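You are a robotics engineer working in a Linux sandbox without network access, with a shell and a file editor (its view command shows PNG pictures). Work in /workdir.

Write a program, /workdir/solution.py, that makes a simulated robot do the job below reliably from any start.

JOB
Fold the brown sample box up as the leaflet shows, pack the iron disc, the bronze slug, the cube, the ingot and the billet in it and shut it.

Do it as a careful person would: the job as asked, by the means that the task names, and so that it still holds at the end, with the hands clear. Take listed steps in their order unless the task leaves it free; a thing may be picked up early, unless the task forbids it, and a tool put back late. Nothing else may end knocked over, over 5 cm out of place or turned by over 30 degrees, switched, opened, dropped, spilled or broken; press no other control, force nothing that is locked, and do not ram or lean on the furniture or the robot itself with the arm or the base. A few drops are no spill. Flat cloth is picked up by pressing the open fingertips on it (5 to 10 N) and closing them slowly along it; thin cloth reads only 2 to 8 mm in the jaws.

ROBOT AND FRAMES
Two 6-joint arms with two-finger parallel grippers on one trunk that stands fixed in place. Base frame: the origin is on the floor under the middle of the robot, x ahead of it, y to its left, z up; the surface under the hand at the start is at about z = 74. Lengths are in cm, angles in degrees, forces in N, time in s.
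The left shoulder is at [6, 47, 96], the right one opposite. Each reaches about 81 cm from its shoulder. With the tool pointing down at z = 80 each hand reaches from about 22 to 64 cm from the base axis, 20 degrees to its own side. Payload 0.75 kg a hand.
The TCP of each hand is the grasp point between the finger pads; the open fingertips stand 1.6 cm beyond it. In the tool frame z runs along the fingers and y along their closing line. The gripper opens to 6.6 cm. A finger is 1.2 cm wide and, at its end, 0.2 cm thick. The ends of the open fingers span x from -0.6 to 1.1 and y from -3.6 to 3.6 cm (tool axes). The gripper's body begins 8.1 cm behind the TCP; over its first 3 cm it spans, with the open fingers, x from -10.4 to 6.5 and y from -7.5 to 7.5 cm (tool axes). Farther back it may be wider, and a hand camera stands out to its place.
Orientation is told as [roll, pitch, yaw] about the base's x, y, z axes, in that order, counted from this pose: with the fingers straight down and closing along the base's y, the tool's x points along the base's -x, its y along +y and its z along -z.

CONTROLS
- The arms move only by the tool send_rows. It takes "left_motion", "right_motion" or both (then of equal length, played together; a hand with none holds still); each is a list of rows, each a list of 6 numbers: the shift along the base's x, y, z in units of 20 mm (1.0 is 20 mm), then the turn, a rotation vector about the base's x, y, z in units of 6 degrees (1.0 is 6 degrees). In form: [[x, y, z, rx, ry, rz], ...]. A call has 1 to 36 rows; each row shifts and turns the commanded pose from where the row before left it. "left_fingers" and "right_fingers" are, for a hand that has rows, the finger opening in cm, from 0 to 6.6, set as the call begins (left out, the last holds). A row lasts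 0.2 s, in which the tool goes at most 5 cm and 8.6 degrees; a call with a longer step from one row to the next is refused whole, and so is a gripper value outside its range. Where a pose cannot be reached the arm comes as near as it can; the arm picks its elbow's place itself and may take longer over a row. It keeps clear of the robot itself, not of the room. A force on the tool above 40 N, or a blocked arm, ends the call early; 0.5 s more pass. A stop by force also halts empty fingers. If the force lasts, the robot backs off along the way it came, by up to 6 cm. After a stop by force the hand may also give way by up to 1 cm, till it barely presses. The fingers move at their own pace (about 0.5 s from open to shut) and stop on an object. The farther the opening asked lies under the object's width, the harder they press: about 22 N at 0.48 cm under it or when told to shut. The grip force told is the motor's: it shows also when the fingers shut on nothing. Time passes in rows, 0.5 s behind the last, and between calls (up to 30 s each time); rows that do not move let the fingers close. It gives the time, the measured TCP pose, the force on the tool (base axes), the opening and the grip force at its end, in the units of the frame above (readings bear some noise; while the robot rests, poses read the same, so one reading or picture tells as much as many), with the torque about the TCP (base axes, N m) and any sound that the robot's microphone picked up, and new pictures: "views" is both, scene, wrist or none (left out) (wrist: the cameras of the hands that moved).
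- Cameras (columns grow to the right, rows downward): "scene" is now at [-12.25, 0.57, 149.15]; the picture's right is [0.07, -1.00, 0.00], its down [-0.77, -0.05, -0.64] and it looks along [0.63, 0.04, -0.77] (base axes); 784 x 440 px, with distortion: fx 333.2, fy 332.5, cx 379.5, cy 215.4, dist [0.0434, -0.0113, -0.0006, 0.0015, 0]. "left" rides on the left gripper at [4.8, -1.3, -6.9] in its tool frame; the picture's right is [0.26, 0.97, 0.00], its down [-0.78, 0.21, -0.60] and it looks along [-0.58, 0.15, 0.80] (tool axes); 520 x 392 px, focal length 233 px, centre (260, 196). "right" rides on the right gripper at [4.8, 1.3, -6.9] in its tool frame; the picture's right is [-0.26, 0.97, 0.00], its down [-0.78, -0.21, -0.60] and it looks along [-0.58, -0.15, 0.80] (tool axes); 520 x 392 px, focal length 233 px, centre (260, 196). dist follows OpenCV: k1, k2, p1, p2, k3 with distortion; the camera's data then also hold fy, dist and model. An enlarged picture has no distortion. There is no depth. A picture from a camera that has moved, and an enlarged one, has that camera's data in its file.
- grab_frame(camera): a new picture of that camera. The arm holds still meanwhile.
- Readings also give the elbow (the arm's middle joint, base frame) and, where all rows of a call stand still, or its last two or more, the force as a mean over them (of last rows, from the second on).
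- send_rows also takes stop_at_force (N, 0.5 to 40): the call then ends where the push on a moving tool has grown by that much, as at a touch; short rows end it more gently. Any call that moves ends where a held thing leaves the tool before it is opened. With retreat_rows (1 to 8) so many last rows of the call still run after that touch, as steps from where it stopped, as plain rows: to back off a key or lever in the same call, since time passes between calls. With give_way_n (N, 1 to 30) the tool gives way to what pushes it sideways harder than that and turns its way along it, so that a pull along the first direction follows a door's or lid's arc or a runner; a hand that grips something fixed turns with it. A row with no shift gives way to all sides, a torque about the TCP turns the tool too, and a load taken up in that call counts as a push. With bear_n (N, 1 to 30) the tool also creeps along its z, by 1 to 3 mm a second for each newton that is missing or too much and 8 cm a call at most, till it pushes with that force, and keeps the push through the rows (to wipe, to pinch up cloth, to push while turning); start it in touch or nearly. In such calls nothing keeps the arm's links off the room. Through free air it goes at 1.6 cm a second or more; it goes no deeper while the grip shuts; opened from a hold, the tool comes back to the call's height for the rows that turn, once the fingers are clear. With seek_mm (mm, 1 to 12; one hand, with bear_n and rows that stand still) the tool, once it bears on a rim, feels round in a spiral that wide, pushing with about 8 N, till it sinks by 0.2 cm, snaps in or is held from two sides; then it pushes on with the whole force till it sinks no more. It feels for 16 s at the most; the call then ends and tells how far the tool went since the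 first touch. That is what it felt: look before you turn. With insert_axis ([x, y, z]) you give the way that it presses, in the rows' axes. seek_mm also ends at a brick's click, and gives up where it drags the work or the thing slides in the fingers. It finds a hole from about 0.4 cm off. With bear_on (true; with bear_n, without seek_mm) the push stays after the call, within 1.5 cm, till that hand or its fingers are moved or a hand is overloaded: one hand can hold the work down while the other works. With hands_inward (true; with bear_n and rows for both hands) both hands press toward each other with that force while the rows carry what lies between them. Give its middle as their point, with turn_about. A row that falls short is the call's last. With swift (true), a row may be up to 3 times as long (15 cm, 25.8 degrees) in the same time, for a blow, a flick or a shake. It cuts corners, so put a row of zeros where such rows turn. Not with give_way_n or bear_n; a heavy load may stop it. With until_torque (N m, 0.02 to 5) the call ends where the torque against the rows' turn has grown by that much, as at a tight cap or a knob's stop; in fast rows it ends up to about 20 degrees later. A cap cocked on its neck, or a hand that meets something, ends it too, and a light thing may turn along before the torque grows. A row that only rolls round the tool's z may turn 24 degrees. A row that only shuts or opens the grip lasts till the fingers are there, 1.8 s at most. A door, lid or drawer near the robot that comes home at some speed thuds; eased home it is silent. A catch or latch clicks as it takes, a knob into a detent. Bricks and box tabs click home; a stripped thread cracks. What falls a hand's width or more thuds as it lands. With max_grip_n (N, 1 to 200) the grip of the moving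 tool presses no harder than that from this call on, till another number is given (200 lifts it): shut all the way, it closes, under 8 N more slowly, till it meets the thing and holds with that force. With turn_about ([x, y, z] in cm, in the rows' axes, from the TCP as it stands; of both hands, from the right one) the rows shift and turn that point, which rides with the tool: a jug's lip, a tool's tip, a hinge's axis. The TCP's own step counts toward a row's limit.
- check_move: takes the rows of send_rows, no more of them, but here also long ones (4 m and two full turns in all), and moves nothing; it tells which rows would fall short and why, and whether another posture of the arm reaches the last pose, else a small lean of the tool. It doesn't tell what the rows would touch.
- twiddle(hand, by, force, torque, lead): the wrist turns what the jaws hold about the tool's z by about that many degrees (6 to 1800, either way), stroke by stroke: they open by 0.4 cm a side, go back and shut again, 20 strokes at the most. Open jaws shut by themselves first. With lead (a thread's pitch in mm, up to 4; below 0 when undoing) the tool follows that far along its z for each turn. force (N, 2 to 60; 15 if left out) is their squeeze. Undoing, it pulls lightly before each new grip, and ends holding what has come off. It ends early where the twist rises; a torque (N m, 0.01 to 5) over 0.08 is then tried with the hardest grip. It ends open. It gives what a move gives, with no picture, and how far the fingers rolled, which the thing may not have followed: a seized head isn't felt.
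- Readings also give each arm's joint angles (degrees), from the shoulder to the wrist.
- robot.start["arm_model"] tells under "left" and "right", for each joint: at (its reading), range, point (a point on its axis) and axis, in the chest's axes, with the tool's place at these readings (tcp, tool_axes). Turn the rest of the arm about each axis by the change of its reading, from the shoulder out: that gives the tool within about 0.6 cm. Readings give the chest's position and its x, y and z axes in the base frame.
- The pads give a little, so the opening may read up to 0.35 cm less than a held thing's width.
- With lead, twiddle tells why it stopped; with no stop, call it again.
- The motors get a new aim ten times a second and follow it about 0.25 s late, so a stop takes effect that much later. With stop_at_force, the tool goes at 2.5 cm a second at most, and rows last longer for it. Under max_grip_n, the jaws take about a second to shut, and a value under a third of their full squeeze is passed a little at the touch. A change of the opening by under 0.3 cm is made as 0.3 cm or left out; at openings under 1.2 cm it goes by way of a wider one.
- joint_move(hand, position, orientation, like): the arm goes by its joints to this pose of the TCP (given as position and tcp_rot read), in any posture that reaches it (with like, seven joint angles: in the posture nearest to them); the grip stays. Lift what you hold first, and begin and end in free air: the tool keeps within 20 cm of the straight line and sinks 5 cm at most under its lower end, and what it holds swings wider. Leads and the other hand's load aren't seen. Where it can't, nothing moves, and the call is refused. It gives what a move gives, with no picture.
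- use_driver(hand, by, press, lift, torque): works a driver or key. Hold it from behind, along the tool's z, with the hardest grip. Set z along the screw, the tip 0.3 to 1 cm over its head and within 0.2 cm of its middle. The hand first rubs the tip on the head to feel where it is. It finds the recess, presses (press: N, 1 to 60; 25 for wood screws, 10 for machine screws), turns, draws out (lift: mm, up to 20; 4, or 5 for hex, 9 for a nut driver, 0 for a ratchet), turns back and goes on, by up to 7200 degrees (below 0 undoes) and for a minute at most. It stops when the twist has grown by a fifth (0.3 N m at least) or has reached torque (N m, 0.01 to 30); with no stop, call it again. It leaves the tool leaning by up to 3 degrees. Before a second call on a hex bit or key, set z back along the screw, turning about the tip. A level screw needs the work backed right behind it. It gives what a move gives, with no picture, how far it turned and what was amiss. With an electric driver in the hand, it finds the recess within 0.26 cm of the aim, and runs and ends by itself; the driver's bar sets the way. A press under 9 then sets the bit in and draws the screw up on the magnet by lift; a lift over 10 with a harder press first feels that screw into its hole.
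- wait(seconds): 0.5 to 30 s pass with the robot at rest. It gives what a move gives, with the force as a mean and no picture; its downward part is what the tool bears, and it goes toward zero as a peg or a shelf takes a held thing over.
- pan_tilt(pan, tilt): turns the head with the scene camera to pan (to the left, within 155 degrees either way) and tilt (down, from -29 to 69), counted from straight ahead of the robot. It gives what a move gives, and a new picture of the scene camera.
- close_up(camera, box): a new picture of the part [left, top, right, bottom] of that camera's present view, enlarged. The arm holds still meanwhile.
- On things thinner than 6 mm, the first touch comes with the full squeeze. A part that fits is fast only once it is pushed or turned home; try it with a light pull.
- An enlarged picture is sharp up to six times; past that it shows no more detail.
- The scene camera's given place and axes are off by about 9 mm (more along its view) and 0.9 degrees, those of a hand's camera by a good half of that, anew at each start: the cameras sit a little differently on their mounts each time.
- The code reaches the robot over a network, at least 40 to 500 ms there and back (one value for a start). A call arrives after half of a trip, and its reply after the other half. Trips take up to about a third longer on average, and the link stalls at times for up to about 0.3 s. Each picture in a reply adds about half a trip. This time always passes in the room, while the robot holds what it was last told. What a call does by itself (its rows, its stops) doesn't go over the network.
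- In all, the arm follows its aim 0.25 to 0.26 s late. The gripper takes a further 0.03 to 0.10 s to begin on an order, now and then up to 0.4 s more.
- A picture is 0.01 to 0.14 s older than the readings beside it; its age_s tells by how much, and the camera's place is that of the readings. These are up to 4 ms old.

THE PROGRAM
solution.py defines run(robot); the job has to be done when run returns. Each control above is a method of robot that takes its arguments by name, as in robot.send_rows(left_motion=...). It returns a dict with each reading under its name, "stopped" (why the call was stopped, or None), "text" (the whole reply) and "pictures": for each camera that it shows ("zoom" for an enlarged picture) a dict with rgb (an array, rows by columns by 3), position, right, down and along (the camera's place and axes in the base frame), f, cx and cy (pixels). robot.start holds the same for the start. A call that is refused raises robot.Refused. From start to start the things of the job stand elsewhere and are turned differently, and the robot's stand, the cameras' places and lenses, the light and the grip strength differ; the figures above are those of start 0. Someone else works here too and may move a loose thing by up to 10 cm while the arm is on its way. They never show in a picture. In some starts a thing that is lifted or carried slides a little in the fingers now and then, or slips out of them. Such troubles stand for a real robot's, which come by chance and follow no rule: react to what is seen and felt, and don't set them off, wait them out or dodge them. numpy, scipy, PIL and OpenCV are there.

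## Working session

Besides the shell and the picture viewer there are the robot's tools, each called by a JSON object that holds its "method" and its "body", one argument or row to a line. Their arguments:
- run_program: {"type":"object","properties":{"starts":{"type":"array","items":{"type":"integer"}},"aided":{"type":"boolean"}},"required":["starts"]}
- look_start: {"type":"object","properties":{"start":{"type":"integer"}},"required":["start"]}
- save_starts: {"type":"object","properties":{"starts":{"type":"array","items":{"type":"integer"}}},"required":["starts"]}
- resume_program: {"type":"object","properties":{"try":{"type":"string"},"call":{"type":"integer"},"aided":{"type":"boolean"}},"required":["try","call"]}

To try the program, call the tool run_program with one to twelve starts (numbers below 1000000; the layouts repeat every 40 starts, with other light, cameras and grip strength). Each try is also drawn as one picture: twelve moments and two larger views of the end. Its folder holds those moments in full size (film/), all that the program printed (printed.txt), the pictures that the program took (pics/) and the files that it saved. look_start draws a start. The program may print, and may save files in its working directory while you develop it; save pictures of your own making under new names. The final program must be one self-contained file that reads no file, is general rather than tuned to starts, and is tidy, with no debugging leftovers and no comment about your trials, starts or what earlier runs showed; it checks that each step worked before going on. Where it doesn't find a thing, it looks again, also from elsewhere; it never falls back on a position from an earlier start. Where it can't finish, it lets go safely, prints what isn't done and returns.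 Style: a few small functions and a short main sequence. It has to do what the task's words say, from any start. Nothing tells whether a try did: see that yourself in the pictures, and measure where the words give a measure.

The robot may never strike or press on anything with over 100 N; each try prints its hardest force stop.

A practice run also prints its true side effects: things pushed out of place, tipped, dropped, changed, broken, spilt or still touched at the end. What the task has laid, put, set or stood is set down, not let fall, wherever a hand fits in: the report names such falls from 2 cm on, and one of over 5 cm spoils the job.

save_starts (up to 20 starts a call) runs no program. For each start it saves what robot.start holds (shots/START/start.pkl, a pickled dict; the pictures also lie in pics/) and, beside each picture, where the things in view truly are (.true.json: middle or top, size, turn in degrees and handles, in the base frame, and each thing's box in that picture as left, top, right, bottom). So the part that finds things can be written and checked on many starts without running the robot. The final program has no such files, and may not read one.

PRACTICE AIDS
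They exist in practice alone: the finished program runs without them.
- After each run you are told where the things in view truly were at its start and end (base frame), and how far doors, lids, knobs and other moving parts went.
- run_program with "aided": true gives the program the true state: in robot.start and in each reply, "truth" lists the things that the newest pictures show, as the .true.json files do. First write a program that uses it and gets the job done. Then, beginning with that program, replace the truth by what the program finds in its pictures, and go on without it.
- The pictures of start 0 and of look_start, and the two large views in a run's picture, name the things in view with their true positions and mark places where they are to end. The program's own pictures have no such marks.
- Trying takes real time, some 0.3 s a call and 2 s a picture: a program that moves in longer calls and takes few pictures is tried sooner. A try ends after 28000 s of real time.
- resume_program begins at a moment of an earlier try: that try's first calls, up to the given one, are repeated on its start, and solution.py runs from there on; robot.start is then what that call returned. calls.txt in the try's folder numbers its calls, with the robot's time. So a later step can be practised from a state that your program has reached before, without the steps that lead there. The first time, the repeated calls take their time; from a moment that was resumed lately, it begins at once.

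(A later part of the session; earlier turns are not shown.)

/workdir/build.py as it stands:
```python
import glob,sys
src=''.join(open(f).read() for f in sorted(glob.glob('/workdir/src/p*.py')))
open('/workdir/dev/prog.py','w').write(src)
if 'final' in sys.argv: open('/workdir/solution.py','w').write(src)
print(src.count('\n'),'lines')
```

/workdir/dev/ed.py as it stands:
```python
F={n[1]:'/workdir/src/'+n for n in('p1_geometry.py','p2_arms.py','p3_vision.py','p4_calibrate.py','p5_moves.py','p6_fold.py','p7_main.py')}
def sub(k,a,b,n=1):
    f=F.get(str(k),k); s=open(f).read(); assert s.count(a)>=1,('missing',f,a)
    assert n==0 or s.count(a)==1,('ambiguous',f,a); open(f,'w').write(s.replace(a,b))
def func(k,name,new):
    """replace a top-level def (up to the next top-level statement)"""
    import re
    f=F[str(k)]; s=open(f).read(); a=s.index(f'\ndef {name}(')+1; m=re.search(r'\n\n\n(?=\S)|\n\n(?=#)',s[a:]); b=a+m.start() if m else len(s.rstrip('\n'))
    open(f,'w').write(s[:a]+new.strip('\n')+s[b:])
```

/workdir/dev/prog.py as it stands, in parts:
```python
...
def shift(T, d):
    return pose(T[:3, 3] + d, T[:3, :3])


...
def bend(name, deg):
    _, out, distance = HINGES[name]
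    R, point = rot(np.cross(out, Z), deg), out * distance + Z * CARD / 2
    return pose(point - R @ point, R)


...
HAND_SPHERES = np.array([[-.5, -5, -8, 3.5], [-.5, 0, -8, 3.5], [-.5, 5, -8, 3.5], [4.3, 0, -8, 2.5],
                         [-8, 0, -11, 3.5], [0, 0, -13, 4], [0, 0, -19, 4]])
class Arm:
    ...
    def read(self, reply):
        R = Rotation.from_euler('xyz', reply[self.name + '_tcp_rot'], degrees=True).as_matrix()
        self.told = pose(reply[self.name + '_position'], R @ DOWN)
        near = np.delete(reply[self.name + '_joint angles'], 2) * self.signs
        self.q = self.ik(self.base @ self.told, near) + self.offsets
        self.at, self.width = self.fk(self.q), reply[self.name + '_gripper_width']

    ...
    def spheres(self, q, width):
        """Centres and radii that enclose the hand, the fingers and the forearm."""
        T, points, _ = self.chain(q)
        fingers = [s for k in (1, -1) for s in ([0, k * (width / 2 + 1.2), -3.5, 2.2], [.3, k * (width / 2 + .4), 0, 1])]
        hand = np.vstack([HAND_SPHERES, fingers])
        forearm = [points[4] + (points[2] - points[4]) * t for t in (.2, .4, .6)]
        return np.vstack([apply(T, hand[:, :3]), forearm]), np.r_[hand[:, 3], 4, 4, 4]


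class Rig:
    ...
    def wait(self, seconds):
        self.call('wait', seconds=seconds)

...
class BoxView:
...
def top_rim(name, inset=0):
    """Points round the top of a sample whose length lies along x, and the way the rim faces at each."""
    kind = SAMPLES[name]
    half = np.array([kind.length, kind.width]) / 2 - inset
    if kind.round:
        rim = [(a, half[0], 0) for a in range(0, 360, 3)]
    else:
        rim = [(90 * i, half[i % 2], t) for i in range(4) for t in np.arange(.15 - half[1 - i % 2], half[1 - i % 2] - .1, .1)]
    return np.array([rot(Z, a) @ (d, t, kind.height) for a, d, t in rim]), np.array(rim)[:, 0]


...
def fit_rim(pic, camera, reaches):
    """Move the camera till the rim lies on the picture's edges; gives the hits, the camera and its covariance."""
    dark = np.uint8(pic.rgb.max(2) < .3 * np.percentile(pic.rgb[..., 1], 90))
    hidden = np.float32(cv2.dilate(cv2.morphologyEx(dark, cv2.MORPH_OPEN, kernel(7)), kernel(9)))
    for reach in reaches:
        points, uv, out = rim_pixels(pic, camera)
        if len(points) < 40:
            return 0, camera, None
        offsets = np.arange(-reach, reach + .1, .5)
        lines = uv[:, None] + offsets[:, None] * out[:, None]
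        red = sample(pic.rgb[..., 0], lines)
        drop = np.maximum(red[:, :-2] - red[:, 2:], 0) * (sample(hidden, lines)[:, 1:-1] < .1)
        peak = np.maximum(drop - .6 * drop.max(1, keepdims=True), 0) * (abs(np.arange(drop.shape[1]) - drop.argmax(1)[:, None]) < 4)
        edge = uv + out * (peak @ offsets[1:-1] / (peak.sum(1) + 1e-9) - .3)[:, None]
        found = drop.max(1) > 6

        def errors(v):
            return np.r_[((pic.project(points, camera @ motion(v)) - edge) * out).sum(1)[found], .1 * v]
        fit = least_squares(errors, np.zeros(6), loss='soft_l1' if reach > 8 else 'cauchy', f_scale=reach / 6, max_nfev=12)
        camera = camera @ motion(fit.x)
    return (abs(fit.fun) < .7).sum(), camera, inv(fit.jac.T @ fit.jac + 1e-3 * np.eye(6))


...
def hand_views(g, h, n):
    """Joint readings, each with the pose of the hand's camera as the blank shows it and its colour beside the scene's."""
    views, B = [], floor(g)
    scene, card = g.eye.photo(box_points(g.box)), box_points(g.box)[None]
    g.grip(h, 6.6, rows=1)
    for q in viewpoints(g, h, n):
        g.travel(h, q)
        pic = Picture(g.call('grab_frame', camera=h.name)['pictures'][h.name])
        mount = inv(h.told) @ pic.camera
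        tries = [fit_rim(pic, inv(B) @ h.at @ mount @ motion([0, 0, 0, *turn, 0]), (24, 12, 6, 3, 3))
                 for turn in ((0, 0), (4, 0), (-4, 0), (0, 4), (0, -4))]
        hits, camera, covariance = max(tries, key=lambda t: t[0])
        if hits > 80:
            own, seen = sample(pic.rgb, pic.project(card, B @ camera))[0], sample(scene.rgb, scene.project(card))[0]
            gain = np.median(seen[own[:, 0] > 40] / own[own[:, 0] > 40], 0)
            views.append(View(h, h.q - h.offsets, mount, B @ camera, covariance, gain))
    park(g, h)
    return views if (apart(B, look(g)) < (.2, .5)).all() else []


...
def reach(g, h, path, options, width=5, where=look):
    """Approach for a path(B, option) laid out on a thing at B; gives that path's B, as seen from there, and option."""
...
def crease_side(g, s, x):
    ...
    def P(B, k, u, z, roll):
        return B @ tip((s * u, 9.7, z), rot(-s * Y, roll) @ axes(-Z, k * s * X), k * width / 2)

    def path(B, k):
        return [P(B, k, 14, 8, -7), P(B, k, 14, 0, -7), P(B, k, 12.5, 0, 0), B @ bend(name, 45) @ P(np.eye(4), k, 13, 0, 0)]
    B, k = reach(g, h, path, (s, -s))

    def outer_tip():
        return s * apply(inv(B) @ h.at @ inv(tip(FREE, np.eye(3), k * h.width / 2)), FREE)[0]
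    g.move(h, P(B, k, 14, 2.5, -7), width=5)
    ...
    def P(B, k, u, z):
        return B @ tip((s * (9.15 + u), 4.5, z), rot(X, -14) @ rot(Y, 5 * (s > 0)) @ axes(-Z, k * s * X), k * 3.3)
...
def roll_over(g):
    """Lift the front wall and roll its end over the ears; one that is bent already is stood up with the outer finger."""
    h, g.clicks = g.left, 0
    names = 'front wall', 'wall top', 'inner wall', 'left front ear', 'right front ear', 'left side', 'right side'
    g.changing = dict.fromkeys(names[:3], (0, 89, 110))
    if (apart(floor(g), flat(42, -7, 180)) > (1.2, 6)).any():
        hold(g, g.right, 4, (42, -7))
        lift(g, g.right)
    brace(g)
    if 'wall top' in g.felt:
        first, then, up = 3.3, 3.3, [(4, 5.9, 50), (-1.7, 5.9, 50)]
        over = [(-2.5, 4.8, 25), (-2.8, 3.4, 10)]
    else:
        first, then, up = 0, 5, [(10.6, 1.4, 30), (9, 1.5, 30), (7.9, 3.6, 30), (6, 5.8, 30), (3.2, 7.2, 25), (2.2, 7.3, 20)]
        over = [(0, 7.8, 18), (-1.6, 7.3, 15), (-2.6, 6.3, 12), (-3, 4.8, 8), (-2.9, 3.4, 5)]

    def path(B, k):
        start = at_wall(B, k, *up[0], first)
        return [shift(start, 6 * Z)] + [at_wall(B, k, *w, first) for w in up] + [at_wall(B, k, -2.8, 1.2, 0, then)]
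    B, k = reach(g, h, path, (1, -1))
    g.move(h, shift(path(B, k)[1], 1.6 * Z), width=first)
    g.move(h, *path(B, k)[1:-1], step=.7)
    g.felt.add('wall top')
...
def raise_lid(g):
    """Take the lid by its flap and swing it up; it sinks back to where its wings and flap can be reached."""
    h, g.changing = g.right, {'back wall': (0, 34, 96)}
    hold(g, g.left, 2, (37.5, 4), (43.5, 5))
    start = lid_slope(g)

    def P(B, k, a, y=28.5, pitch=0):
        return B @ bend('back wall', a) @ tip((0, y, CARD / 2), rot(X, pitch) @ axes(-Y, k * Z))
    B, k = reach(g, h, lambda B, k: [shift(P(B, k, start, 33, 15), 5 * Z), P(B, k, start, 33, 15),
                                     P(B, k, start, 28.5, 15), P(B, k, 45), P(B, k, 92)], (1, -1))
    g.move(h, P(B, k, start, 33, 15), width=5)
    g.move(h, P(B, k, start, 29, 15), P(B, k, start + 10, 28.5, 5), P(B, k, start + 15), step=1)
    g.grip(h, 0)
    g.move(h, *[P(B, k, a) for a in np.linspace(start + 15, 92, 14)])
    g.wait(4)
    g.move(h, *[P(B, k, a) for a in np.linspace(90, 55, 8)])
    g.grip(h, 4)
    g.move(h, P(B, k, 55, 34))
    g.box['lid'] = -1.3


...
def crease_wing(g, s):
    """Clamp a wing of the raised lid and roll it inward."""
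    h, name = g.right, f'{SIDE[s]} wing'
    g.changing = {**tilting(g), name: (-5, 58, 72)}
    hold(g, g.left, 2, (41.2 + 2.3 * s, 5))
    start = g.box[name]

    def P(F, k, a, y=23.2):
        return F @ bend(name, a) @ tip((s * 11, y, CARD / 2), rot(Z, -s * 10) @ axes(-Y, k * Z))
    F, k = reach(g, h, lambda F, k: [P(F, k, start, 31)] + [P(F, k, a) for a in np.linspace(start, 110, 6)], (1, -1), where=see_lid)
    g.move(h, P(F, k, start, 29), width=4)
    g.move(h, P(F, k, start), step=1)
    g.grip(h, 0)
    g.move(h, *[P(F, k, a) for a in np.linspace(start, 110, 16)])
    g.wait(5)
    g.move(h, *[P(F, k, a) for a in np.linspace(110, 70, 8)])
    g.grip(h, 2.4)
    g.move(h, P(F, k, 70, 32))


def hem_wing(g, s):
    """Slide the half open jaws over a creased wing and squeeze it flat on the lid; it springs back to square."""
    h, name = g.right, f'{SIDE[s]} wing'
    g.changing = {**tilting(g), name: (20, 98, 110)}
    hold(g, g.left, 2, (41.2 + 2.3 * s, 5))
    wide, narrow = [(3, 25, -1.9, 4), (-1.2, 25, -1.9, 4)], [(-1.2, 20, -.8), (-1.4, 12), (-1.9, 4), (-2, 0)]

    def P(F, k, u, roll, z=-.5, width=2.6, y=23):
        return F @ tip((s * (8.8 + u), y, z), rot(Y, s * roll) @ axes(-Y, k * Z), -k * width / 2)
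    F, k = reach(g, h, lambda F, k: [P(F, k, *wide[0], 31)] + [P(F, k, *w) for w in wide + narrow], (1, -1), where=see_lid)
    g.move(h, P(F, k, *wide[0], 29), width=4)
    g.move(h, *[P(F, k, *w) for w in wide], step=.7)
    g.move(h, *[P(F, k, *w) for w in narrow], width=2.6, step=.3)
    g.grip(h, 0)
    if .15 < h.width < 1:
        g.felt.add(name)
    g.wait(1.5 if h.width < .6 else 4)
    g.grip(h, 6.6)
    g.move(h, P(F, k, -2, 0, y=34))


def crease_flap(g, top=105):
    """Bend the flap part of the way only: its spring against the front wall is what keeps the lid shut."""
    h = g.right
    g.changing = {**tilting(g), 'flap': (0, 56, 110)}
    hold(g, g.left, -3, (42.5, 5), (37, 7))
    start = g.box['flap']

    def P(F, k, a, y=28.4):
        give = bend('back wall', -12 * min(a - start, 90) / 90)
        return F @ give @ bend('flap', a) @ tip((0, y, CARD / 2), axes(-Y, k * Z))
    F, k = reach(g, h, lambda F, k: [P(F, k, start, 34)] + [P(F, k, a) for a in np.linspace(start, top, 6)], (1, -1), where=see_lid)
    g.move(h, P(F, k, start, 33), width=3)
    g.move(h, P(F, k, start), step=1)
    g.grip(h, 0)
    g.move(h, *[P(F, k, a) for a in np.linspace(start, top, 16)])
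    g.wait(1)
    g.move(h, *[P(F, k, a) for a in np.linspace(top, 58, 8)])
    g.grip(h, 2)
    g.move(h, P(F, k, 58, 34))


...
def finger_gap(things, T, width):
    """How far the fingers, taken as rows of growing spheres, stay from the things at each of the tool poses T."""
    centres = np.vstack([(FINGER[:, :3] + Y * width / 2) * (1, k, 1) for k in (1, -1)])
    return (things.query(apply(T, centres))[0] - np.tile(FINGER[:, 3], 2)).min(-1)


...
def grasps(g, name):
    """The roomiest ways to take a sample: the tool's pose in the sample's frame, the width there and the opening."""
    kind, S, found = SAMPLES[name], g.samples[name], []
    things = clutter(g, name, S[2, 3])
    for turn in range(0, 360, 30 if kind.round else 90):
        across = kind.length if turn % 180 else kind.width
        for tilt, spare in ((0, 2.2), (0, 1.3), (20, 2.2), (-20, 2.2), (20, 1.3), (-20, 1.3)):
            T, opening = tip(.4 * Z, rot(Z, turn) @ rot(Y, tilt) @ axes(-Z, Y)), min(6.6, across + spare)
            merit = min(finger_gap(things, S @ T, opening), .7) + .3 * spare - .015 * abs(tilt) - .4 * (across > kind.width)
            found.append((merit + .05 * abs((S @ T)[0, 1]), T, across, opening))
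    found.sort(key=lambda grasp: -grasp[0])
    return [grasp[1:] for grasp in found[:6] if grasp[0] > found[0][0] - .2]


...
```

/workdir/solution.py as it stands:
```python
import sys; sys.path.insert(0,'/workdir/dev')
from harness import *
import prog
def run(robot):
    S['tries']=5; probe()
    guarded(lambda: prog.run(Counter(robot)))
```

```bash
cd /workdir && python3 - <<'E'
import sys; sys.path.insert(0,'dev')
from ed import *
sub(2,"""        fingers = [s for k in (1, -1) for s in ([0, k * (width / 2 + 1.2), -3.5, 2.2], [.3, k * (width / 2 + .4), 0, 1])]
        hand = np.vstack([HAND_SPHERES, fingers])
""","""        finger = np.array([[0, width / 2 + 1.2, -3.5, 2.2], [.3, width / 2 + .4, 0, 1]])
        hand = np.vstack([HAND_SPHERES, finger, finger * (1, -1, 1, 1)])
""")
sub(3,"""        rim = [(90 * i, half[i % 2], t) for i in range(4) for t in np.arange(.15 - half[1 - i % 2], half[1 - i % 2] - .1, .1)]
""","""        rim = [(a, d, t) for a, (d, side) in zip(range(0, 360, 90), 2 * [half, half[::-1]])
               for t in np.arange(.15 - side, side - .1, .1)]
""")
sub(4,"""        peak = np.maximum(drop - .6 * drop.max(1, keepdims=True), 0) * (abs(np.arange(drop.shape[1]) - drop.argmax(1)[:, None]) < 4)
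""","""        near = abs(np.arange(drop.shape[1]) - drop.argmax(1)[:, None]) < 4
        peak = np.maximum(drop - .6 * drop.max(1, keepdims=True), 0) * near
""")
sub(4,"""        fit = least_squares(errors, np.zeros(6), loss='soft_l1' if reach > 8 else 'cauchy', f_scale=reach / 6, max_nfev=12)
""","""        loss = 'soft_l1' if reach > 8 else 'cauchy'
        fit = least_squares(errors, np.zeros(6), loss=loss, f_scale=reach / 6, max_nfev=12)
""")
sub(4,'''    """Joint readings, each with the pose of the hand's camera as the blank shows it and its colour beside the scene's."""''',
 '''    """Joint readings, each with the hand camera's pose as the blank shows it, and that camera's colour gain."""''')
sub(6,"""        return [P(B, k, 14, 8, -7), P(B, k, 14, 0, -7), P(B, k, 12.5, 0, 0), B @ bend(name, 45) @ P(np.eye(4), k, 13, 0, 0)]
""","""        return [P(B, k, 14, 8, -7), P(B, k, 14, 0, -7), P(B, k, 12.5, 0, 0), P(B @ bend(name, 45), k, 13, 0, 0)]
""")
sub(6,'''    """Lift the front wall and roll its end over the ears; one that is bent already is stood up with the outer finger."""''',
 '''    """Lift the front wall and roll its end over the ears; if that is bent already, the outer finger stands it up."""''')
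sub(6,"""        first, then, up = 0, 5, [(10.6, 1.4, 30), (9, 1.5, 30), (7.9, 3.6, 30), (6, 5.8, 30), (3.2, 7.2, 25), (2.2, 7.3, 20)]
""","""        first, then = 0, 5
        up = [(10.6, 1.4, 30), (9, 1.5, 30), (7.9, 3.6, 30), (6, 5.8, 30), (3.2, 7.2, 25), (2.2, 7.3, 20)]
""")
sub(6,"""    B, k = reach(g, h, lambda B, k: [shift(P(B, k, start, 33, 15), 5 * Z), P(B, k, start, 33, 15),
                                     P(B, k, start, 28.5, 15), P(B, k, 45), P(B, k, 92)], (1, -1))
""","""
    def path(B, k):
        before = P(B, k, start, 33, 15)
        return [shift(before, 5 * Z), before, P(B, k, start, 28.5, 15), P(B, k, 45), P(B, k, 92)]
    B, k = reach(g, h, path, (1, -1))
""")
sub(6,"""    F, k = reach(g, h, lambda F, k: [P(F, k, start, 31)] + [P(F, k, a) for a in np.linspace(start, 110, 6)], (1, -1), where=see_lid)
""","""
    def path(F, k):
        return [P(F, k, start, 31)] + [P(F, k, a) for a in np.linspace(start, 110, 6)]
    F, k = reach(g, h, path, (1, -1), where=see_lid)
""")
sub(6,"""    F, k = reach(g, h, lambda F, k: [P(F, k, *wide[0], 31)] + [P(F, k, *w) for w in wide + narrow], (1, -1), where=see_lid)
""","""
    def path(F, k):
        return [P(F, k, *wide[0], 31)] + [P(F, k, *w) for w in wide + narrow]
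    F, k = reach(g, h, path, (1, -1), where=see_lid)
""")
sub(6,"""    F, k = reach(g, h, lambda F, k: [P(F, k, start, 34)] + [P(F, k, a) for a in np.linspace(start, top, 6)], (1, -1), where=see_lid)
""","""
    def path(F, k):
        return [P(F, k, start, 34)] + [P(F, k, a) for a in np.linspace(start, top, 6)]
    F, k = reach(g, h, path, (1, -1), where=see_lid)
""")
sub(6,"g.wait(1.5 if h.width < .6 else 4)","g.wait(.7 if h.width < .6 else 4)")
sub(7,"""            merit = min(finger_gap(things, S @ T, opening), .7) + .3 * spare - .015 * abs(tilt) - .4 * (across > kind.width)
            found.append((merit + .05 * abs((S @ T)[0, 1]), T, across, opening))
""","""            merit = min(finger_gap(things, S @ T, opening), .7) + .3 * spare + .05 * abs((S @ T)[0, 1])
            found.append((merit - .015 * abs(tilt) - .4 * (across > kind.width), T, across, opening))
""")
E
python3 build.py && awk 'length>120 {print FILENAME":"FNR": "length}' src/*.py; python3 dev/dry.py 093_start18 | tail -5 | cut -c1-900
python3 - <<'E'
import ast,re
s=open('/workdir/dev/prog.py').read(); t=ast.parse(s)
names=[n.name for n in ast.walk(t) if isinstance(n,(ast.FunctionDef,ast.ClassDef))]+[x.id for n in t.body if isinstance(n,ast.Assign) for y in n.targets for x in ast.walk(y) if isinstance(x,ast.Name)]
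for n in set(names):
    if len(re.findall(r'\b'+n+r'\b',s))<2: print('unused',n)
for f in ast.walk(t):
    if isinstance(f,ast.FunctionDef):
        loads={x.id for x in ast.walk(f) if isinstance(x,ast.Name) and isinstance(x.ctx,ast.Load)}
        for v in [a.arg for a in f.args.args]+[x.id for x in ast.walk(f) if isinstance(x,ast.Name) and isinstance(x.ctx,ast.Store)]:
            if v not in loads and v not in('_','self'): print(f.name,'unused',v)
E
```

```text
1545 lines
raise the left side [14, 3]; crease the right side [27, 9];    margin 7.0 right crease_side
raise the right side [46, 13]; fold the left front ear in [57, 18]; fold the right front ear in [71, 24]; crease the front wall [79, 28]; roll the front wall over [100, 33];    margin 5.7 left roll_over
fold the left back ear in [129, 38];    margin 7.2 right fold_ear
fold the right back ear in [140, 44]; crease the back wall [148, 48];    margin 6.1 left crease_wall
raise the back wall [176, 56]; crease the right wing [191, 62]; fold the right wing [203, 66]; crease the left wing [212, 69]; fold the left wing [224, 73]; fold the flap [233, 76]; pack the iron disc [255, 83]; pack the bronze slug [265, 86]; pack the cube [275, 89]; pack the ingot [285, 92]; pack the billet [295, 95]; push the box aside [305, 98]; shut the lid [312, 101]; put the board back [321, 105]; done [329, 106]
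unused run
```

```bash
cd /workdir && python3 build.py final && python3 -c "import solution; print('ok')" && grep -n -A16 "^def raise_lid" solution.py && mkdir -p dev/good103 && cp src/*.py dev/good103/
```

```text
1545 lines
ok
1236:def raise_lid(g):
1237-    """Take the lid by its flap and swing it up; it sinks back to where its wings and flap can be reached."""
1238-    h, g.changing = g.right, {'back wall': (0, 34, 96)}
1239-    hold(g, g.left, 2, (37.5, 4), (43.5, 5))
1240-    start = lid_slope(g)
1241-
1242-    def P(B, k, a, y=28.5, pitch=0):
1243-        return B @ bend('back wall', a) @ tip((0, y, CARD / 2), rot(X, pitch) @ axes(-Y, k * Z))
1244-
1245-    def path(B, k):
1246-        before = P(B, k, start, 33, 15)
1247-        return [shift(before, 5 * Z), before, P(B, k, start, 28.5, 15), P(B, k, 45), P(B, k, 92)]
1248-    B, k = reach(g, h, path, (1, -1))
1249-    g.move(h, P(B, k, start, 33, 15), width=5)
1250-    g.move(h, P(B, k, start, 29, 15), P(B, k, start + 10, 28.5, 5), P(B, k, start + 15), step=1)
1251-    g.grip(h, 0)
1252-    g.move(h, *[P(B, k, a) for a in np.linspace(start + 15, 92, 14)])
```

{"method": "run_program", "body": {
  "starts": [20,21,22,23,24,25,26,27,28,29,30,31],
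  "aided": false
}}

```text
start 20: the program ran to its end; ended at 1068 s after 654 calls; force stops 0; side effects: none; picture: runs/103_start20/film.png
truly, at the start (base frame, cm): brown sample box middle [30.6, -15.9, 74.1], turned 177.0 degrees; iron disc middle [36.1, 8.9, 75.9], turned 144.0 degrees; brown sample box inside top [30.6, -16.1, 74.3], turned 177.0 degrees; bronze slug middle [45.1, 9.4, 75.9], turned 151.0 degrees; cube middle [39.5, 16.5, 76.0], turned 158.0 degrees; ingot middle [48.5, 17.1, 75.9], turned 165.0 degrees; billet middle [43.0, 24.2, 75.9], turned 172.0 degrees; brown sample box front wall middle [31.1, -5.5, 74.1], turned to -0.0 degrees (shut 90.0, open 0.0); brown sample box wall top middle [31.3, -2.9, 74.1], turned to -0.0 degrees (shut 90.0, open 0.0); round robin board middle [43.2, 15.0, 74.5], turned 156.0 degrees; brown sample box left front ear middle [42.5, -5.8, 74.1], turned to -0.0 degrees (shut 90.0, open 0.0); brown sample box inner wall middle [31.4, -0.3, 74.1], turned to 0.0 degrees (shut 90.0, open 0.0); brown sample box left side middle [42.0, -16.4, 74.1], turned to 0.0 degrees (shut 90.0, open 0.0); brown sample box back wall middle [30.1, -26.3, 74.1], turned to -0.0 degrees (shut 90.0, open 0.0); brown sample box left back ear middle [41.5, -26.8, 74.1], turned to 0.0 degrees (shut 90.0, open 0.0); brown sample box lid middle [29.7, -36.2, 74.1], turned to 0.0 degrees (shut 90.0, open 0.0)
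truly, at the end (base frame, cm): brown sample box middle [36.1, -17.7, 74.1], turned 180.0 degrees; iron disc middle [39.4, -20.3, 75.2], turned 144.0 degrees; brown sample box inside top [36.1, -17.9, 74.3], turned 180.0 degrees; brown sample box right back ear middle [29.5, -25.5, 76.4], turned to 89.4 degrees (shut 90.0, open 0.0); brown sample box back wall middle [36.1, -26.0, 76.4], turned to 87.4 degrees (shut 90.0, open 0.0); brown sample box left back ear middle [42.7, -25.6, 76.4], turned to 89.4 degrees (shut 90.0, open 0.0); brown sample box lid middle [36.1, -18.4, 78.3], turned to 95.1 degrees (shut 90.0, open 0.0); brown sample box right lid wing middle [27.6, -18.1, 76.6], turned to 96.8 degrees (shut 90.0, open 0.0); brown sample box right side middle [27.0, -17.6, 76.4], turned to 90.0 degrees (shut 90.0, open 0.0); brown sample box left lid wing middle [44.7, -18.2, 76.6], turned to 95.3 degrees (shut 90.0, open 0.0); brown sample box left side middle [45.3, -17.7, 76.4], turned to 89.8 degrees (shut 90.0, open 0.0)
truly, parts that move: brown sample box front wall turns from 90 (shut) to 0 (open) degrees: -0 at the start, -0 to 89.9 on the way, 89.4 at the end; brown sample box wall top turns from 90 (shut) to 0 (open) degrees: -0 at the start, -0 to 97.8 on the way, 94.9 at the end; brown sample box left front ear turns from 90 (shut) to 0 (open) degrees: -0 at the start, -13.8 to 128.1 on the way, 89.6 at the end; brown sample box inner wall turns from 90 (shut) to 0 (open) degrees: 0 at the start, 0 to 108.1 on the way, 84.2 at the end; brown sample box left side turns from 90 (shut) to 0 (open) degrees: 0 at the start, -0.5 to 141.1 on the way, 89.8 at the end; brown sample box back wall turns from 90 (shut) to 0 (open) degrees: -0 at the start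, -1.5 to 87.4 on the way, 87.4 at the end; brown sample box left back ear turns from 90 (shut) to 0 (open) degrees: 0 at the start, -13.8 to 157.3 on the way, 89.4 at the end; brown sample box lid turns from 90 (shut) to 0 (open) degrees: 0 at the start, -2.5 to 95.1 on the way, 95.1 at the end
crease the back wall: stopped in row 9 (left hand): the held thing left the tool; the commanded pose is now the measured one
pack the bronze slug: stopped in row 5 (left hand): the held thing left the tool; the commanded pose is now the measured one

start 21: the program ran to its end; ended at 1028 s after 634 calls; force stops 0; side effects: none; picture: runs/103_start21/film.png
truly, at the start (base frame, cm): brown sample box middle [44.0, -20.6, 74.1], turned -163.0 degrees; iron disc middle [36.5, 10.4, 75.9], turned 128.0 degrees; brown sample box inside top [44.0, -20.7, 74.3], turned -163.0 degrees; bronze slug middle [45.3, 8.5, 75.9], turned 135.0 degrees; cube middle [41.9, 16.9, 76.0], turned 142.0 degrees; ingot middle [50.7, 15.0, 75.9], turned 149.0 degrees; billet middle [47.3, 23.3, 75.9], turned 156.0 degrees; round robin board middle [45.0, 14.4, 74.5], turned 140.0 degrees; brown sample box right front ear middle [29.9, -13.8, 74.1], turned to -0.0 degrees (shut 90.0, open 0.0); brown sample box inner wall middle [39.3, -5.7, 74.1], turned to 0.0 degrees (shut 90.0, open 0.0); brown sample box wall top middle [40.1, -8.2, 74.1], turned to -0.0 degrees (shut 90.0, open 0.0); brown sample box front wall middle [40.8, -10.6, 74.1], turned to -0.0 degrees (shut 90.0, open 0.0); brown sample box right side middle [33.1, -24.0, 74.1], turned to 0.0 degrees (shut 90.0, open 0.0); brown sample box left front ear middle [51.7, -7.0, 74.1], turned to -0.0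 degrees (shut 90.0, open 0.0); brown sample box right back ear middle [36.2, -33.9, 74.1], turned to 0.0 degrees (shut 90.0, open 0.0); brown sample box left side middle [54.9, -17.2, 74.1], turned to 0.0 degrees (shut 90.0, open 0.0)
truly, at the end (base frame, cm): brown sample box middle [37.3, -17.8, 74.1], turned -179.0 degrees; brown sample box inside top [37.3, -18.0, 74.3], turned -179.0 degrees; brown sample box right back ear middle [30.8, -25.7, 76.4], turned to 89.4 degrees (shut 90.0, open 0.0); brown sample box back wall middle [37.3, -26.1, 76.4], turned to 87.4 degrees (shut 90.0, open 0.0); brown sample box right lid wing middle [28.9, -18.4, 76.6], turned to 101.1 degrees (shut 90.0, open 0.0); brown sample box left back ear middle [44.0, -25.6, 76.4], turned to 89.4 degrees (shut 90.0, open 0.0); brown sample box lid middle [37.3, -18.5, 78.3], turned to 95.1 degrees (shut 90.0, open 0.0); brown sample box right side middle [28.1, -17.9, 76.4], turned to 90.6 degrees (shut 90.0, open 0.0); brown sample box left lid wing middle [45.8, -18.2, 76.6], turned to 96.5 degrees (shut 90.0, open 0.0); brown sample box left side middle [46.4, -17.8, 76.4], turned to 89.6 degrees (shut 90.0, open 0.0); brown sample box wall top middle [37.2, -10.0, 78.6], turned to 93.9 degrees (shut 90.0, open 0.0)
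truly, parts that move: brown sample box right front ear turns from 90 (shut) to 0 (open) degrees: -0 at the start, -13.7 to 128.5 on the way, 89.6 at the end; brown sample box inner wall turns from 90 (shut) to 0 (open) degrees: 0 at the start, 0 to 109.7 on the way, 85.2 at the end; brown sample box wall top turns from 90 (shut) to 0 (open) degrees: -0 at the start, -0 to 97.5 on the way, 93.9 at the end; brown sample box front wall turns from 90 (shut) to 0 (open) degrees: -0 at the start, -0 to 90 on the way, 89.4 at the end; brown sample box right side turns from 90 (shut) to 0 (open) degrees: 0 at the start, 0 to 141 on the way, 90.6 at the end; brown sample box left front ear turns from 90 (shut) to 0 (open) degrees: -0 at the start, -11.9 to 129.6 on the way, 89.6 at the end; brown sample box right back ear turns from 90 (shut) to 0 (open) degrees: 0 at the start, -13.7 to 158 on the way, 89.4 at the end; brown sample box left side turns from 90 (shut) to 0 (open) degrees: 0 at the start, -0.7 to 140.2 on the way, 89.6 at the end
pack the iron disc: stopped in row 9 (left hand): the held thing left the tool; the commanded pose is now the measured one

start 22: the program ran to its end; ended at 981 s after 646 calls; force stops 0; side effects: none; picture: runs/103_start22/film.png
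truly, at the start (base frame, cm): brown sample box middle [48.6, -24.9, 74.1], turned -156.0 degrees; iron disc middle [50.8, 20.4, 75.9], turned -28.0 degrees; brown sample box inside top [48.7, -25.0, 74.3], turned -156.0 degrees; bronze slug middle [42.0, 18.7, 75.9], turned -21.0 degrees; cube middle [48.5, 12.4, 76.0], turned -14.0 degrees; ingot middle [39.6, 10.6, 75.9], turned -7.0 degrees; billet middle [46.1, 4.3, 75.9], turned 0.0 degrees; round robin board middle [44.6, 13.4, 74.5], turned -16.0 degrees; brown sample box right front ear middle [33.9, -19.7, 74.1], turned to -0.0 degrees (shut 90.0, open 0.0); brown sample box inner wall middle [42.4, -10.6, 74.1], turned to 0.0 degrees (shut 90.0, open 0.0); brown sample box wall top middle [43.4, -13.0, 74.1], turned to -0.0 degrees (shut 90.0, open 0.0); brown sample box front wall middle [44.4, -15.3, 74.1], turned to -0.0 degrees (shut 90.0, open 0.0); brown sample box right side middle [38.2, -29.5, 74.1], turned to 0.0 degrees (shut 90.0, open 0.0); brown sample box left front ear middle [54.8, -10.5, 74.1], turned to -0.0 degrees (shut 90.0, open 0.0); brown sample box right back ear middle [42.4, -39.0, 74.1], turned to 0.0 degrees (shut 90.0, open 0.0); brown sample box left side middle [59.1, -20.3, 74.1], turned to 0.0 degrees (shut 90.0, open 0.0)
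truly, at the end (base frame, cm): brown sample box middle [37.6, -17.7, 74.1], turned -179.0 degrees; brown sample box inside top [37.6, -17.9, 74.3], turned -179.0 degrees; brown sample box right back ear middle [31.1, -25.7, 76.4], turned to 89.4 degrees (shut 90.0, open 0.0); brown sample box back wall middle [37.7, -26.0, 76.4], turned to 87.4 degrees (shut 90.0, open 0.0); brown sample box right lid wing middle [29.0, -18.4, 76.6], turned to 94.4 degrees (shut 90.0, open 0.0); brown sample box lid middle [37.6, -18.5, 78.3], turned to 95.1 degrees (shut 90.0, open 0.0); brown sample box right side middle [28.4, -17.9, 76.4], turned to 90.6 degrees (shut 90.0, open 0.0); brown sample box left lid wing middle [46.1, -18.1, 76.6], turned to 94.5 degrees (shut 90.0, open 0.0); brown sample box left side middle [46.7, -17.6, 76.4], turned to 89.8 degrees (shut 90.0, open 0.0)
truly, parts that move: brown sample box right front ear turns from 90 (shut) to 0 (open) degrees: -0 at the start, -14.1 to 127.3 on the way, 89.6 at the end; brown sample box inner wall turns from 90 (shut) to 0 (open) degrees: 0 at the start, 0 to 109.3 on the way, 84.2 at the end; brown sample box wall top turns from 90 (shut) to 0 (open) degrees: -0 at the start, -0 to 97.6 on the way, 94.9 at the end; brown sample box front wall turns from 90 (shut) to 0 (open) degrees: -0 at the start, -0 to 90.2 on the way, 89.4 at the end; brown sample box right side turns from 90 (shut) to 0 (open) degrees: 0 at the start, -0.1 to 141.2 on the way, 90.6 at the end; brown sample box left front ear turns from 90 (shut) to 0 (open) degrees: -0 at the start, -11.6 to 126.9 on the way, 89.6 at the end; brown sample box right back ear turns from 90 (shut) to 0 (open) degrees: 0 at the start, -14.1 to 155.2 on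 the way, 89.4 at the end; brown sample box left side turns from 90 (shut) to 0 (open) degrees: 0 at the start, -0.9 to 140 on the way, 89.8 at the end
crease the right side: the ear is not between the fingers

start 23: the program ran to its end; ended at 968 s after 610 calls; force stops 0; side effects: none; picture: runs/103_start23/film.png
truly, at the start (base frame, cm): brown sample box middle [50.6, -27.3, 74.1], turned 173.0 degrees; iron disc middle [47.2, 10.7, 75.9], turned 82.0 degrees; brown sample box inside top [50.6, -27.5, 74.3], turned 173.0 degrees; bronze slug middle [51.9, 3.0, 75.9], turned 89.0 degrees; cube middle [55.6, 11.2, 76.0], turned 96.0 degrees; ingot middle [60.3, 3.5, 75.9], turned 103.0 degrees; billet middle [64.0, 11.8, 75.9], turned 110.0 degrees; brown sample box right front ear middle [40.7, -15.3, 74.1], turned to -0.0 degrees (shut 90.0, open 0.0); brown sample box right side middle [39.3, -25.9, 74.1], turned to 0.0 degrees (shut 90.0, open 0.0); brown sample box front wall middle [52.0, -17.0, 74.1], turned to -0.0 degrees (shut 90.0, open 0.0); brown sample box wall top middle [52.3, -14.4, 74.1], turned to -0.0 degrees (shut 90.0, open 0.0); brown sample box inner wall middle [52.6, -11.9, 74.1], turned to 0.0 degrees (shut 90.0, open 0.0); brown sample box right back ear middle [38.0, -36.1, 74.1], turned to 0.0 degrees (shut 90.0, open 0.0); brown sample box back wall middle [49.3, -37.7, 74.1], turned to -0.0 degrees (shut 90.0, open 0.0); brown sample box right lid wing middle [37.7, -46.4, 74.1], turned to 0.0 degrees (shut 90.0, open 0.0); brown sample box left front ear middle [63.3, -18.2, 74.1], turned to -0.0 degrees (shut 90.0, open 0.0)
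truly, at the end (base frame, cm): brown sample box middle [36.7, -17.6, 74.1], turned -179.0 degrees; iron disc middle [40.0, -19.8, 75.2], turned 83.0 degrees; brown sample box inside top [36.7, -17.7, 74.3], turned -179.0 degrees; bronze slug middle [33.0, -20.1, 75.2], turned 90.0 degrees; brown sample box right back ear middle [30.2, -25.5, 76.4], turned to 89.4 degrees (shut 90.0, open 0.0); brown sample box back wall middle [36.8, -25.8, 76.4], turned to 87.4 degrees (shut 90.0, open 0.0); brown sample box left back ear middle [43.4, -25.3, 76.4], turned to 89.4 degrees (shut 90.0, open 0.0); brown sample box right lid wing middle [28.3, -18.2, 76.6], turned to 98.8 degrees (shut 90.0, open 0.0); brown sample box lid middle [36.7, -18.3, 78.3], turned to 95.1 degrees (shut 90.0, open 0.0); brown sample box right side middle [27.6, -17.7, 76.4], turned to 89.9 degrees (shut 90.0, open 0.0); brown sample box left lid wing middle [45.3, -17.9, 76.6], turned to 95.5 degrees (shut 90.0, open 0.0); brown sample box left side middle [45.9, -17.4, 76.4], turned to 89.7 degrees (shut 90.0, open 0.0)
truly, parts that move: brown sample box right front ear turns from 90 (shut) to 0 (open) degrees: -0 at the start, -13.8 to 128.9 on the way, 89.6 at the end; brown sample box right side turns from 90 (shut) to 0 (open) degrees: 0 at the start, 0 to 141 on the way, 89.9 at the end; brown sample box front wall turns from 90 (shut) to 0 (open) degrees: -0 at the start, -0 to 90 on the way, 89.4 at the end; brown sample box wall top turns from 90 (shut) to 0 (open) degrees: -0 at the start, -0 to 97.7 on the way, 94.3 at the end; brown sample box inner wall turns from 90 (shut) to 0 (open) degrees: 0 at the start, 0 to 109.7 on the way, 84.7 at the end; brown sample box right back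 ear turns from 90 (shut) to 0 (open) degrees: 0 at the start, -13.7 to 158 on the way, 89.4 at the end; brown sample box back wall turns from 90 (shut) to 0 (open) degrees: -0 at the start, -1.4 to 87.7 on the way, 87.4 at the end; brown sample box right lid wing turns from 90 (shut) to 0 (open) degrees: 0 at the start, 0 to 167.1 on the way, 98.8 at the end

start 24: the program ran to its end; ended at 1161 s after 609 calls; force stops 0; side effects: none; picture: runs/103_start24/film.png
truly, at the start (base frame, cm): brown sample box middle [40.4, -26.9, 74.1], turned -158.0 degrees; iron disc middle [57.6, 13.7, 75.9], turned -103.0 degrees; brown sample box inside top [40.5, -27.1, 74.3], turned -158.0 degrees; bronze slug middle [53.5, 21.8, 75.9], turned -96.0 degrees; cube middle [49.2, 13.9, 76.0], turned -89.0 degrees; ingot middle [45.1, 22.0, 75.9], turned -82.0 degrees; billet middle [40.8, 14.1, 75.9], turned -75.0 degrees; brown sample box front wall middle [36.6, -17.2, 74.1], turned to -0.0 degrees (shut 90.0, open 0.0); brown sample box wall top middle [35.6, -14.8, 74.1], turned to -0.0 degrees (shut 90.0, open 0.0); brown sample box inner wall middle [34.7, -12.5, 74.1], turned to 0.0 degrees (shut 90.0, open 0.0); brown sample box left front ear middle [47.1, -12.8, 74.1], turned to -0.0 degrees (shut 90.0, open 0.0); brown sample box right front ear middle [25.9, -21.2, 74.1], turned to -0.0 degrees (shut 90.0, open 0.0); brown sample box left side middle [51.0, -22.7, 74.1], turned to 0.0 degrees (shut 90.0, open 0.0); brown sample box right side middle [29.8, -31.1, 74.1], turned to 0.0 degrees (shut 90.0, open 0.0); round robin board middle [49.2, 17.9, 74.5], turned -91.0 degrees; brown sample box back wall middle [44.3, -36.6, 74.1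], turned to -0.0 degrees (shut 90.0, open 0.0)
truly, at the end (base frame, cm): brown sample box middle [37.0, -18.3, 74.1], turned -180.0 degrees; iron disc middle [40.4, -20.7, 75.2], turned -101.0 degrees; brown sample box inside top [37.0, -18.4, 74.3], turned -180.0 degrees; bronze slug middle [33.6, -20.8, 75.2], turned -94.0 degrees; cube middle [37.1, -15.4, 75.3], turned -178.0 degrees; ingot middle [41.8, -15.3, 75.2], turned -90.0 degrees; billet middle [32.8, -15.4, 75.2], turned -90.0 degrees; brown sample box right back ear middle [30.5, -26.2, 76.4], turned to 89.4 degrees (shut 90.0, open 0.0); brown sample box back wall middle [37.1, -26.5, 76.4], turned to 87.4 degrees (shut 90.0, open 0.0); brown sample box right lid wing middle [28.6, -18.8, 76.6], turned to 98.5 degrees (shut 90.0, open 0.0); brown sample box left back ear middle [43.7, -26.1, 76.4], turned to 89.4 degrees (shut 90.0, open 0.0); brown sample box lid middle [37.1, -19.0, 78.3], turned to 95.1 degrees (shut 90.0, open 0.0); brown sample box right side middle [27.9, -18.3, 76.4], turned to 90.4 degrees (shut 90.0, open 0.0); brown sample box left lid wing middle [45.5, -18.7, 76.6], turned to 96.7 degrees (shut 90.0, open 0.0); brown sample box left side middle [46.2, -18.2, 76.4], turned to 89.7 degrees (shut 90.0, open 0.0)
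truly, parts that move: brown sample box front wall turns from 90 (shut) to 0 (open) degrees: -0 at the start, -0 to 90 on the way, 89.4 at the end; brown sample box wall top turns from 90 (shut) to 0 (open) degrees: -0 at the start, -0 to 97.5 on the way, 94.2 at the end; brown sample box inner wall turns from 90 (shut) to 0 (open) degrees: 0 at the start, 0 to 109.3 on the way, 84.8 at the end; brown sample box left front ear turns from 90 (shut) to 0 (open) degrees: -0 at the start, -10.1 to 128.8 on the way, 89.6 at the end; brown sample box right front ear turns from 90 (shut) to 0 (open) degrees: -0 at the start, -14.8 to 125.3 on the way, 89.6 at the end; brown sample box left side turns from 90 (shut) to 0 (open) degrees: 0 at the start, -0.7 to 139.3 on the way, 89.7 at the end; brown sample box right side turns from 90 (shut) to 0 (open) degrees: 0 at the start, 0 to 141.5 on the way, 90.4 at the end; brown sample box back wall turns from 90 (shut) to 0 (open) degrees: -0 at the start, -1.4 to 87.4 on the way, 87.4 at the end

start 25: the program ran to its end; ended at 999 s after 610 calls; force stops 0; side effects: none; picture: runs/103_start25/film.png
truly, at the start (base frame, cm): brown sample box middle [37.2, -19.8, 74.1], turned 157.0 degrees; iron disc middle [53.9, 4.0, 75.9], turned -124.0 degrees; brown sample box inside top [37.1, -19.9, 74.3], turned 157.0 degrees; bronze slug middle [53.0, 13.0, 75.9], turned -117.0 degrees; cube middle [46.1, 7.1, 76.0], turned -110.0 degrees; ingot middle [45.2, 16.1, 75.9], turned -103.0 degrees; billet middle [38.3, 10.3, 75.9], turned -96.0 degrees; brown sample box right side middle [26.6, -15.4, 74.1], turned to 0.0 degrees (shut 90.0, open 0.0); brown sample box right front ear middle [30.8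, -5.5, 74.1], turned to -0.0 degrees (shut 90.0, open 0.0); brown sample box front wall middle [41.2, -10.1, 74.1], turned to -0.0 degrees (shut 90.0, open 0.0); brown sample box wall top middle [42.2, -7.8, 74.1], turned to -0.0 degrees (shut 90.0, open 0.0); round robin board middle [47.5, 10.9, 74.5], turned -112.0 degrees; brown sample box right back ear middle [22.7, -24.9, 74.1], turned to 0.0 degrees (shut 90.0, open 0.0); brown sample box inner wall middle [43.2, -5.4, 74.1], turned to 0.0 degrees (shut 90.0, open 0.0); brown sample box back wall middle [33.2, -29.4, 74.1], turned to -0.0 degrees (shut 90.0, open 0.0); brown sample box left side middle [47.7, -24.2, 74.1], turned to 0.0 degrees (shut 90.0, open 0.0)
truly, at the end (base frame, cm): brown sample box middle [36.8, -17.8, 74.1], turned -179.0 degrees; iron disc middle [40.0, -20.1, 75.2], turned -122.0 degrees; brown sample box inside top [36.8, -18.0, 74.3], turned -179.0 degrees; bronze slug middle [33.1, -20.0, 75.2], turned -116.0 degrees; cube middle [36.8, -14.6, 75.3], turned -88.0 degrees; billet middle [32.3, -14.7, 75.2], turned -90.0 degrees; brown sample box right back ear middle [30.3, -25.7, 76.4], turned to 89.4 degrees (shut 90.0, open 0.0); brown sample box back wall middle [36.9, -26.1, 76.4], turned to 87.4 degrees (shut 90.0, open 0.0); brown sample box right lid wing middle [28.3, -18.4, 76.6], turned to 97.0 degrees (shut 90.0, open 0.0); brown sample box left back ear middle [43.5, -25.6, 76.4], turned to 89.4 degrees (shut 90.0, open 0.0); brown sample box lid middle [36.8, -18.5, 78.3], turned to 95.1 degrees (shut 90.0, open 0.0); brown sample box right side middle [27.6, -17.9, 76.4], turned to 90.0 degrees (shut 90.0, open 0.0); brown sample box left lid wing middle [45.3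, -18.2, 76.6], turned to 95.6 degrees (shut 90.0, open 0.0); brown sample box left side middle [46.0, -17.7, 76.4], turned to 89.8 degrees (shut 90.0, open 0.0)
truly, parts that move: brown sample box right side turns from 90 (shut) to 0 (open) degrees: 0 at the start, 0 to 140 on the way, 90 at the end; brown sample box right front ear turns from 90 (shut) to 0 (open) degrees: -0 at the start, -11.6 to 127.5 on the way, 89.6 at the end; brown sample box front wall turns from 90 (shut) to 0 (open) degrees: -0 at the start, -0 to 89.9 on the way, 89.4 at the end; brown sample box wall top turns from 90 (shut) to 0 (open) degrees: -0 at the start, -0 to 97.6 on the way, 94.7 at the end; brown sample box right back ear turns from 90 (shut) to 0 (open) degrees: 0 at the start, -11.6 to 157.5 on the way, 89.4 at the end; brown sample box inner wall turns from 90 (shut) to 0 (open) degrees: 0 at the start, 0 to 108.7 on the way, 84.3 at the end; brown sample box back wall turns from 90 (shut) to 0 (open) degrees: -0 at the start, -1.4 to 87.4 on the way, 87.4 at the end; brown sample box left side turns from 90 (shut) to 0 (open) degrees: 0 at the start, -0.4 to 139.8 on the way, 89.8 at the end

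start 26: the program ran to its end; ended at 1223 s after 629 calls; force stops 0; side effects: none; picture: runs/103_start26/film.png
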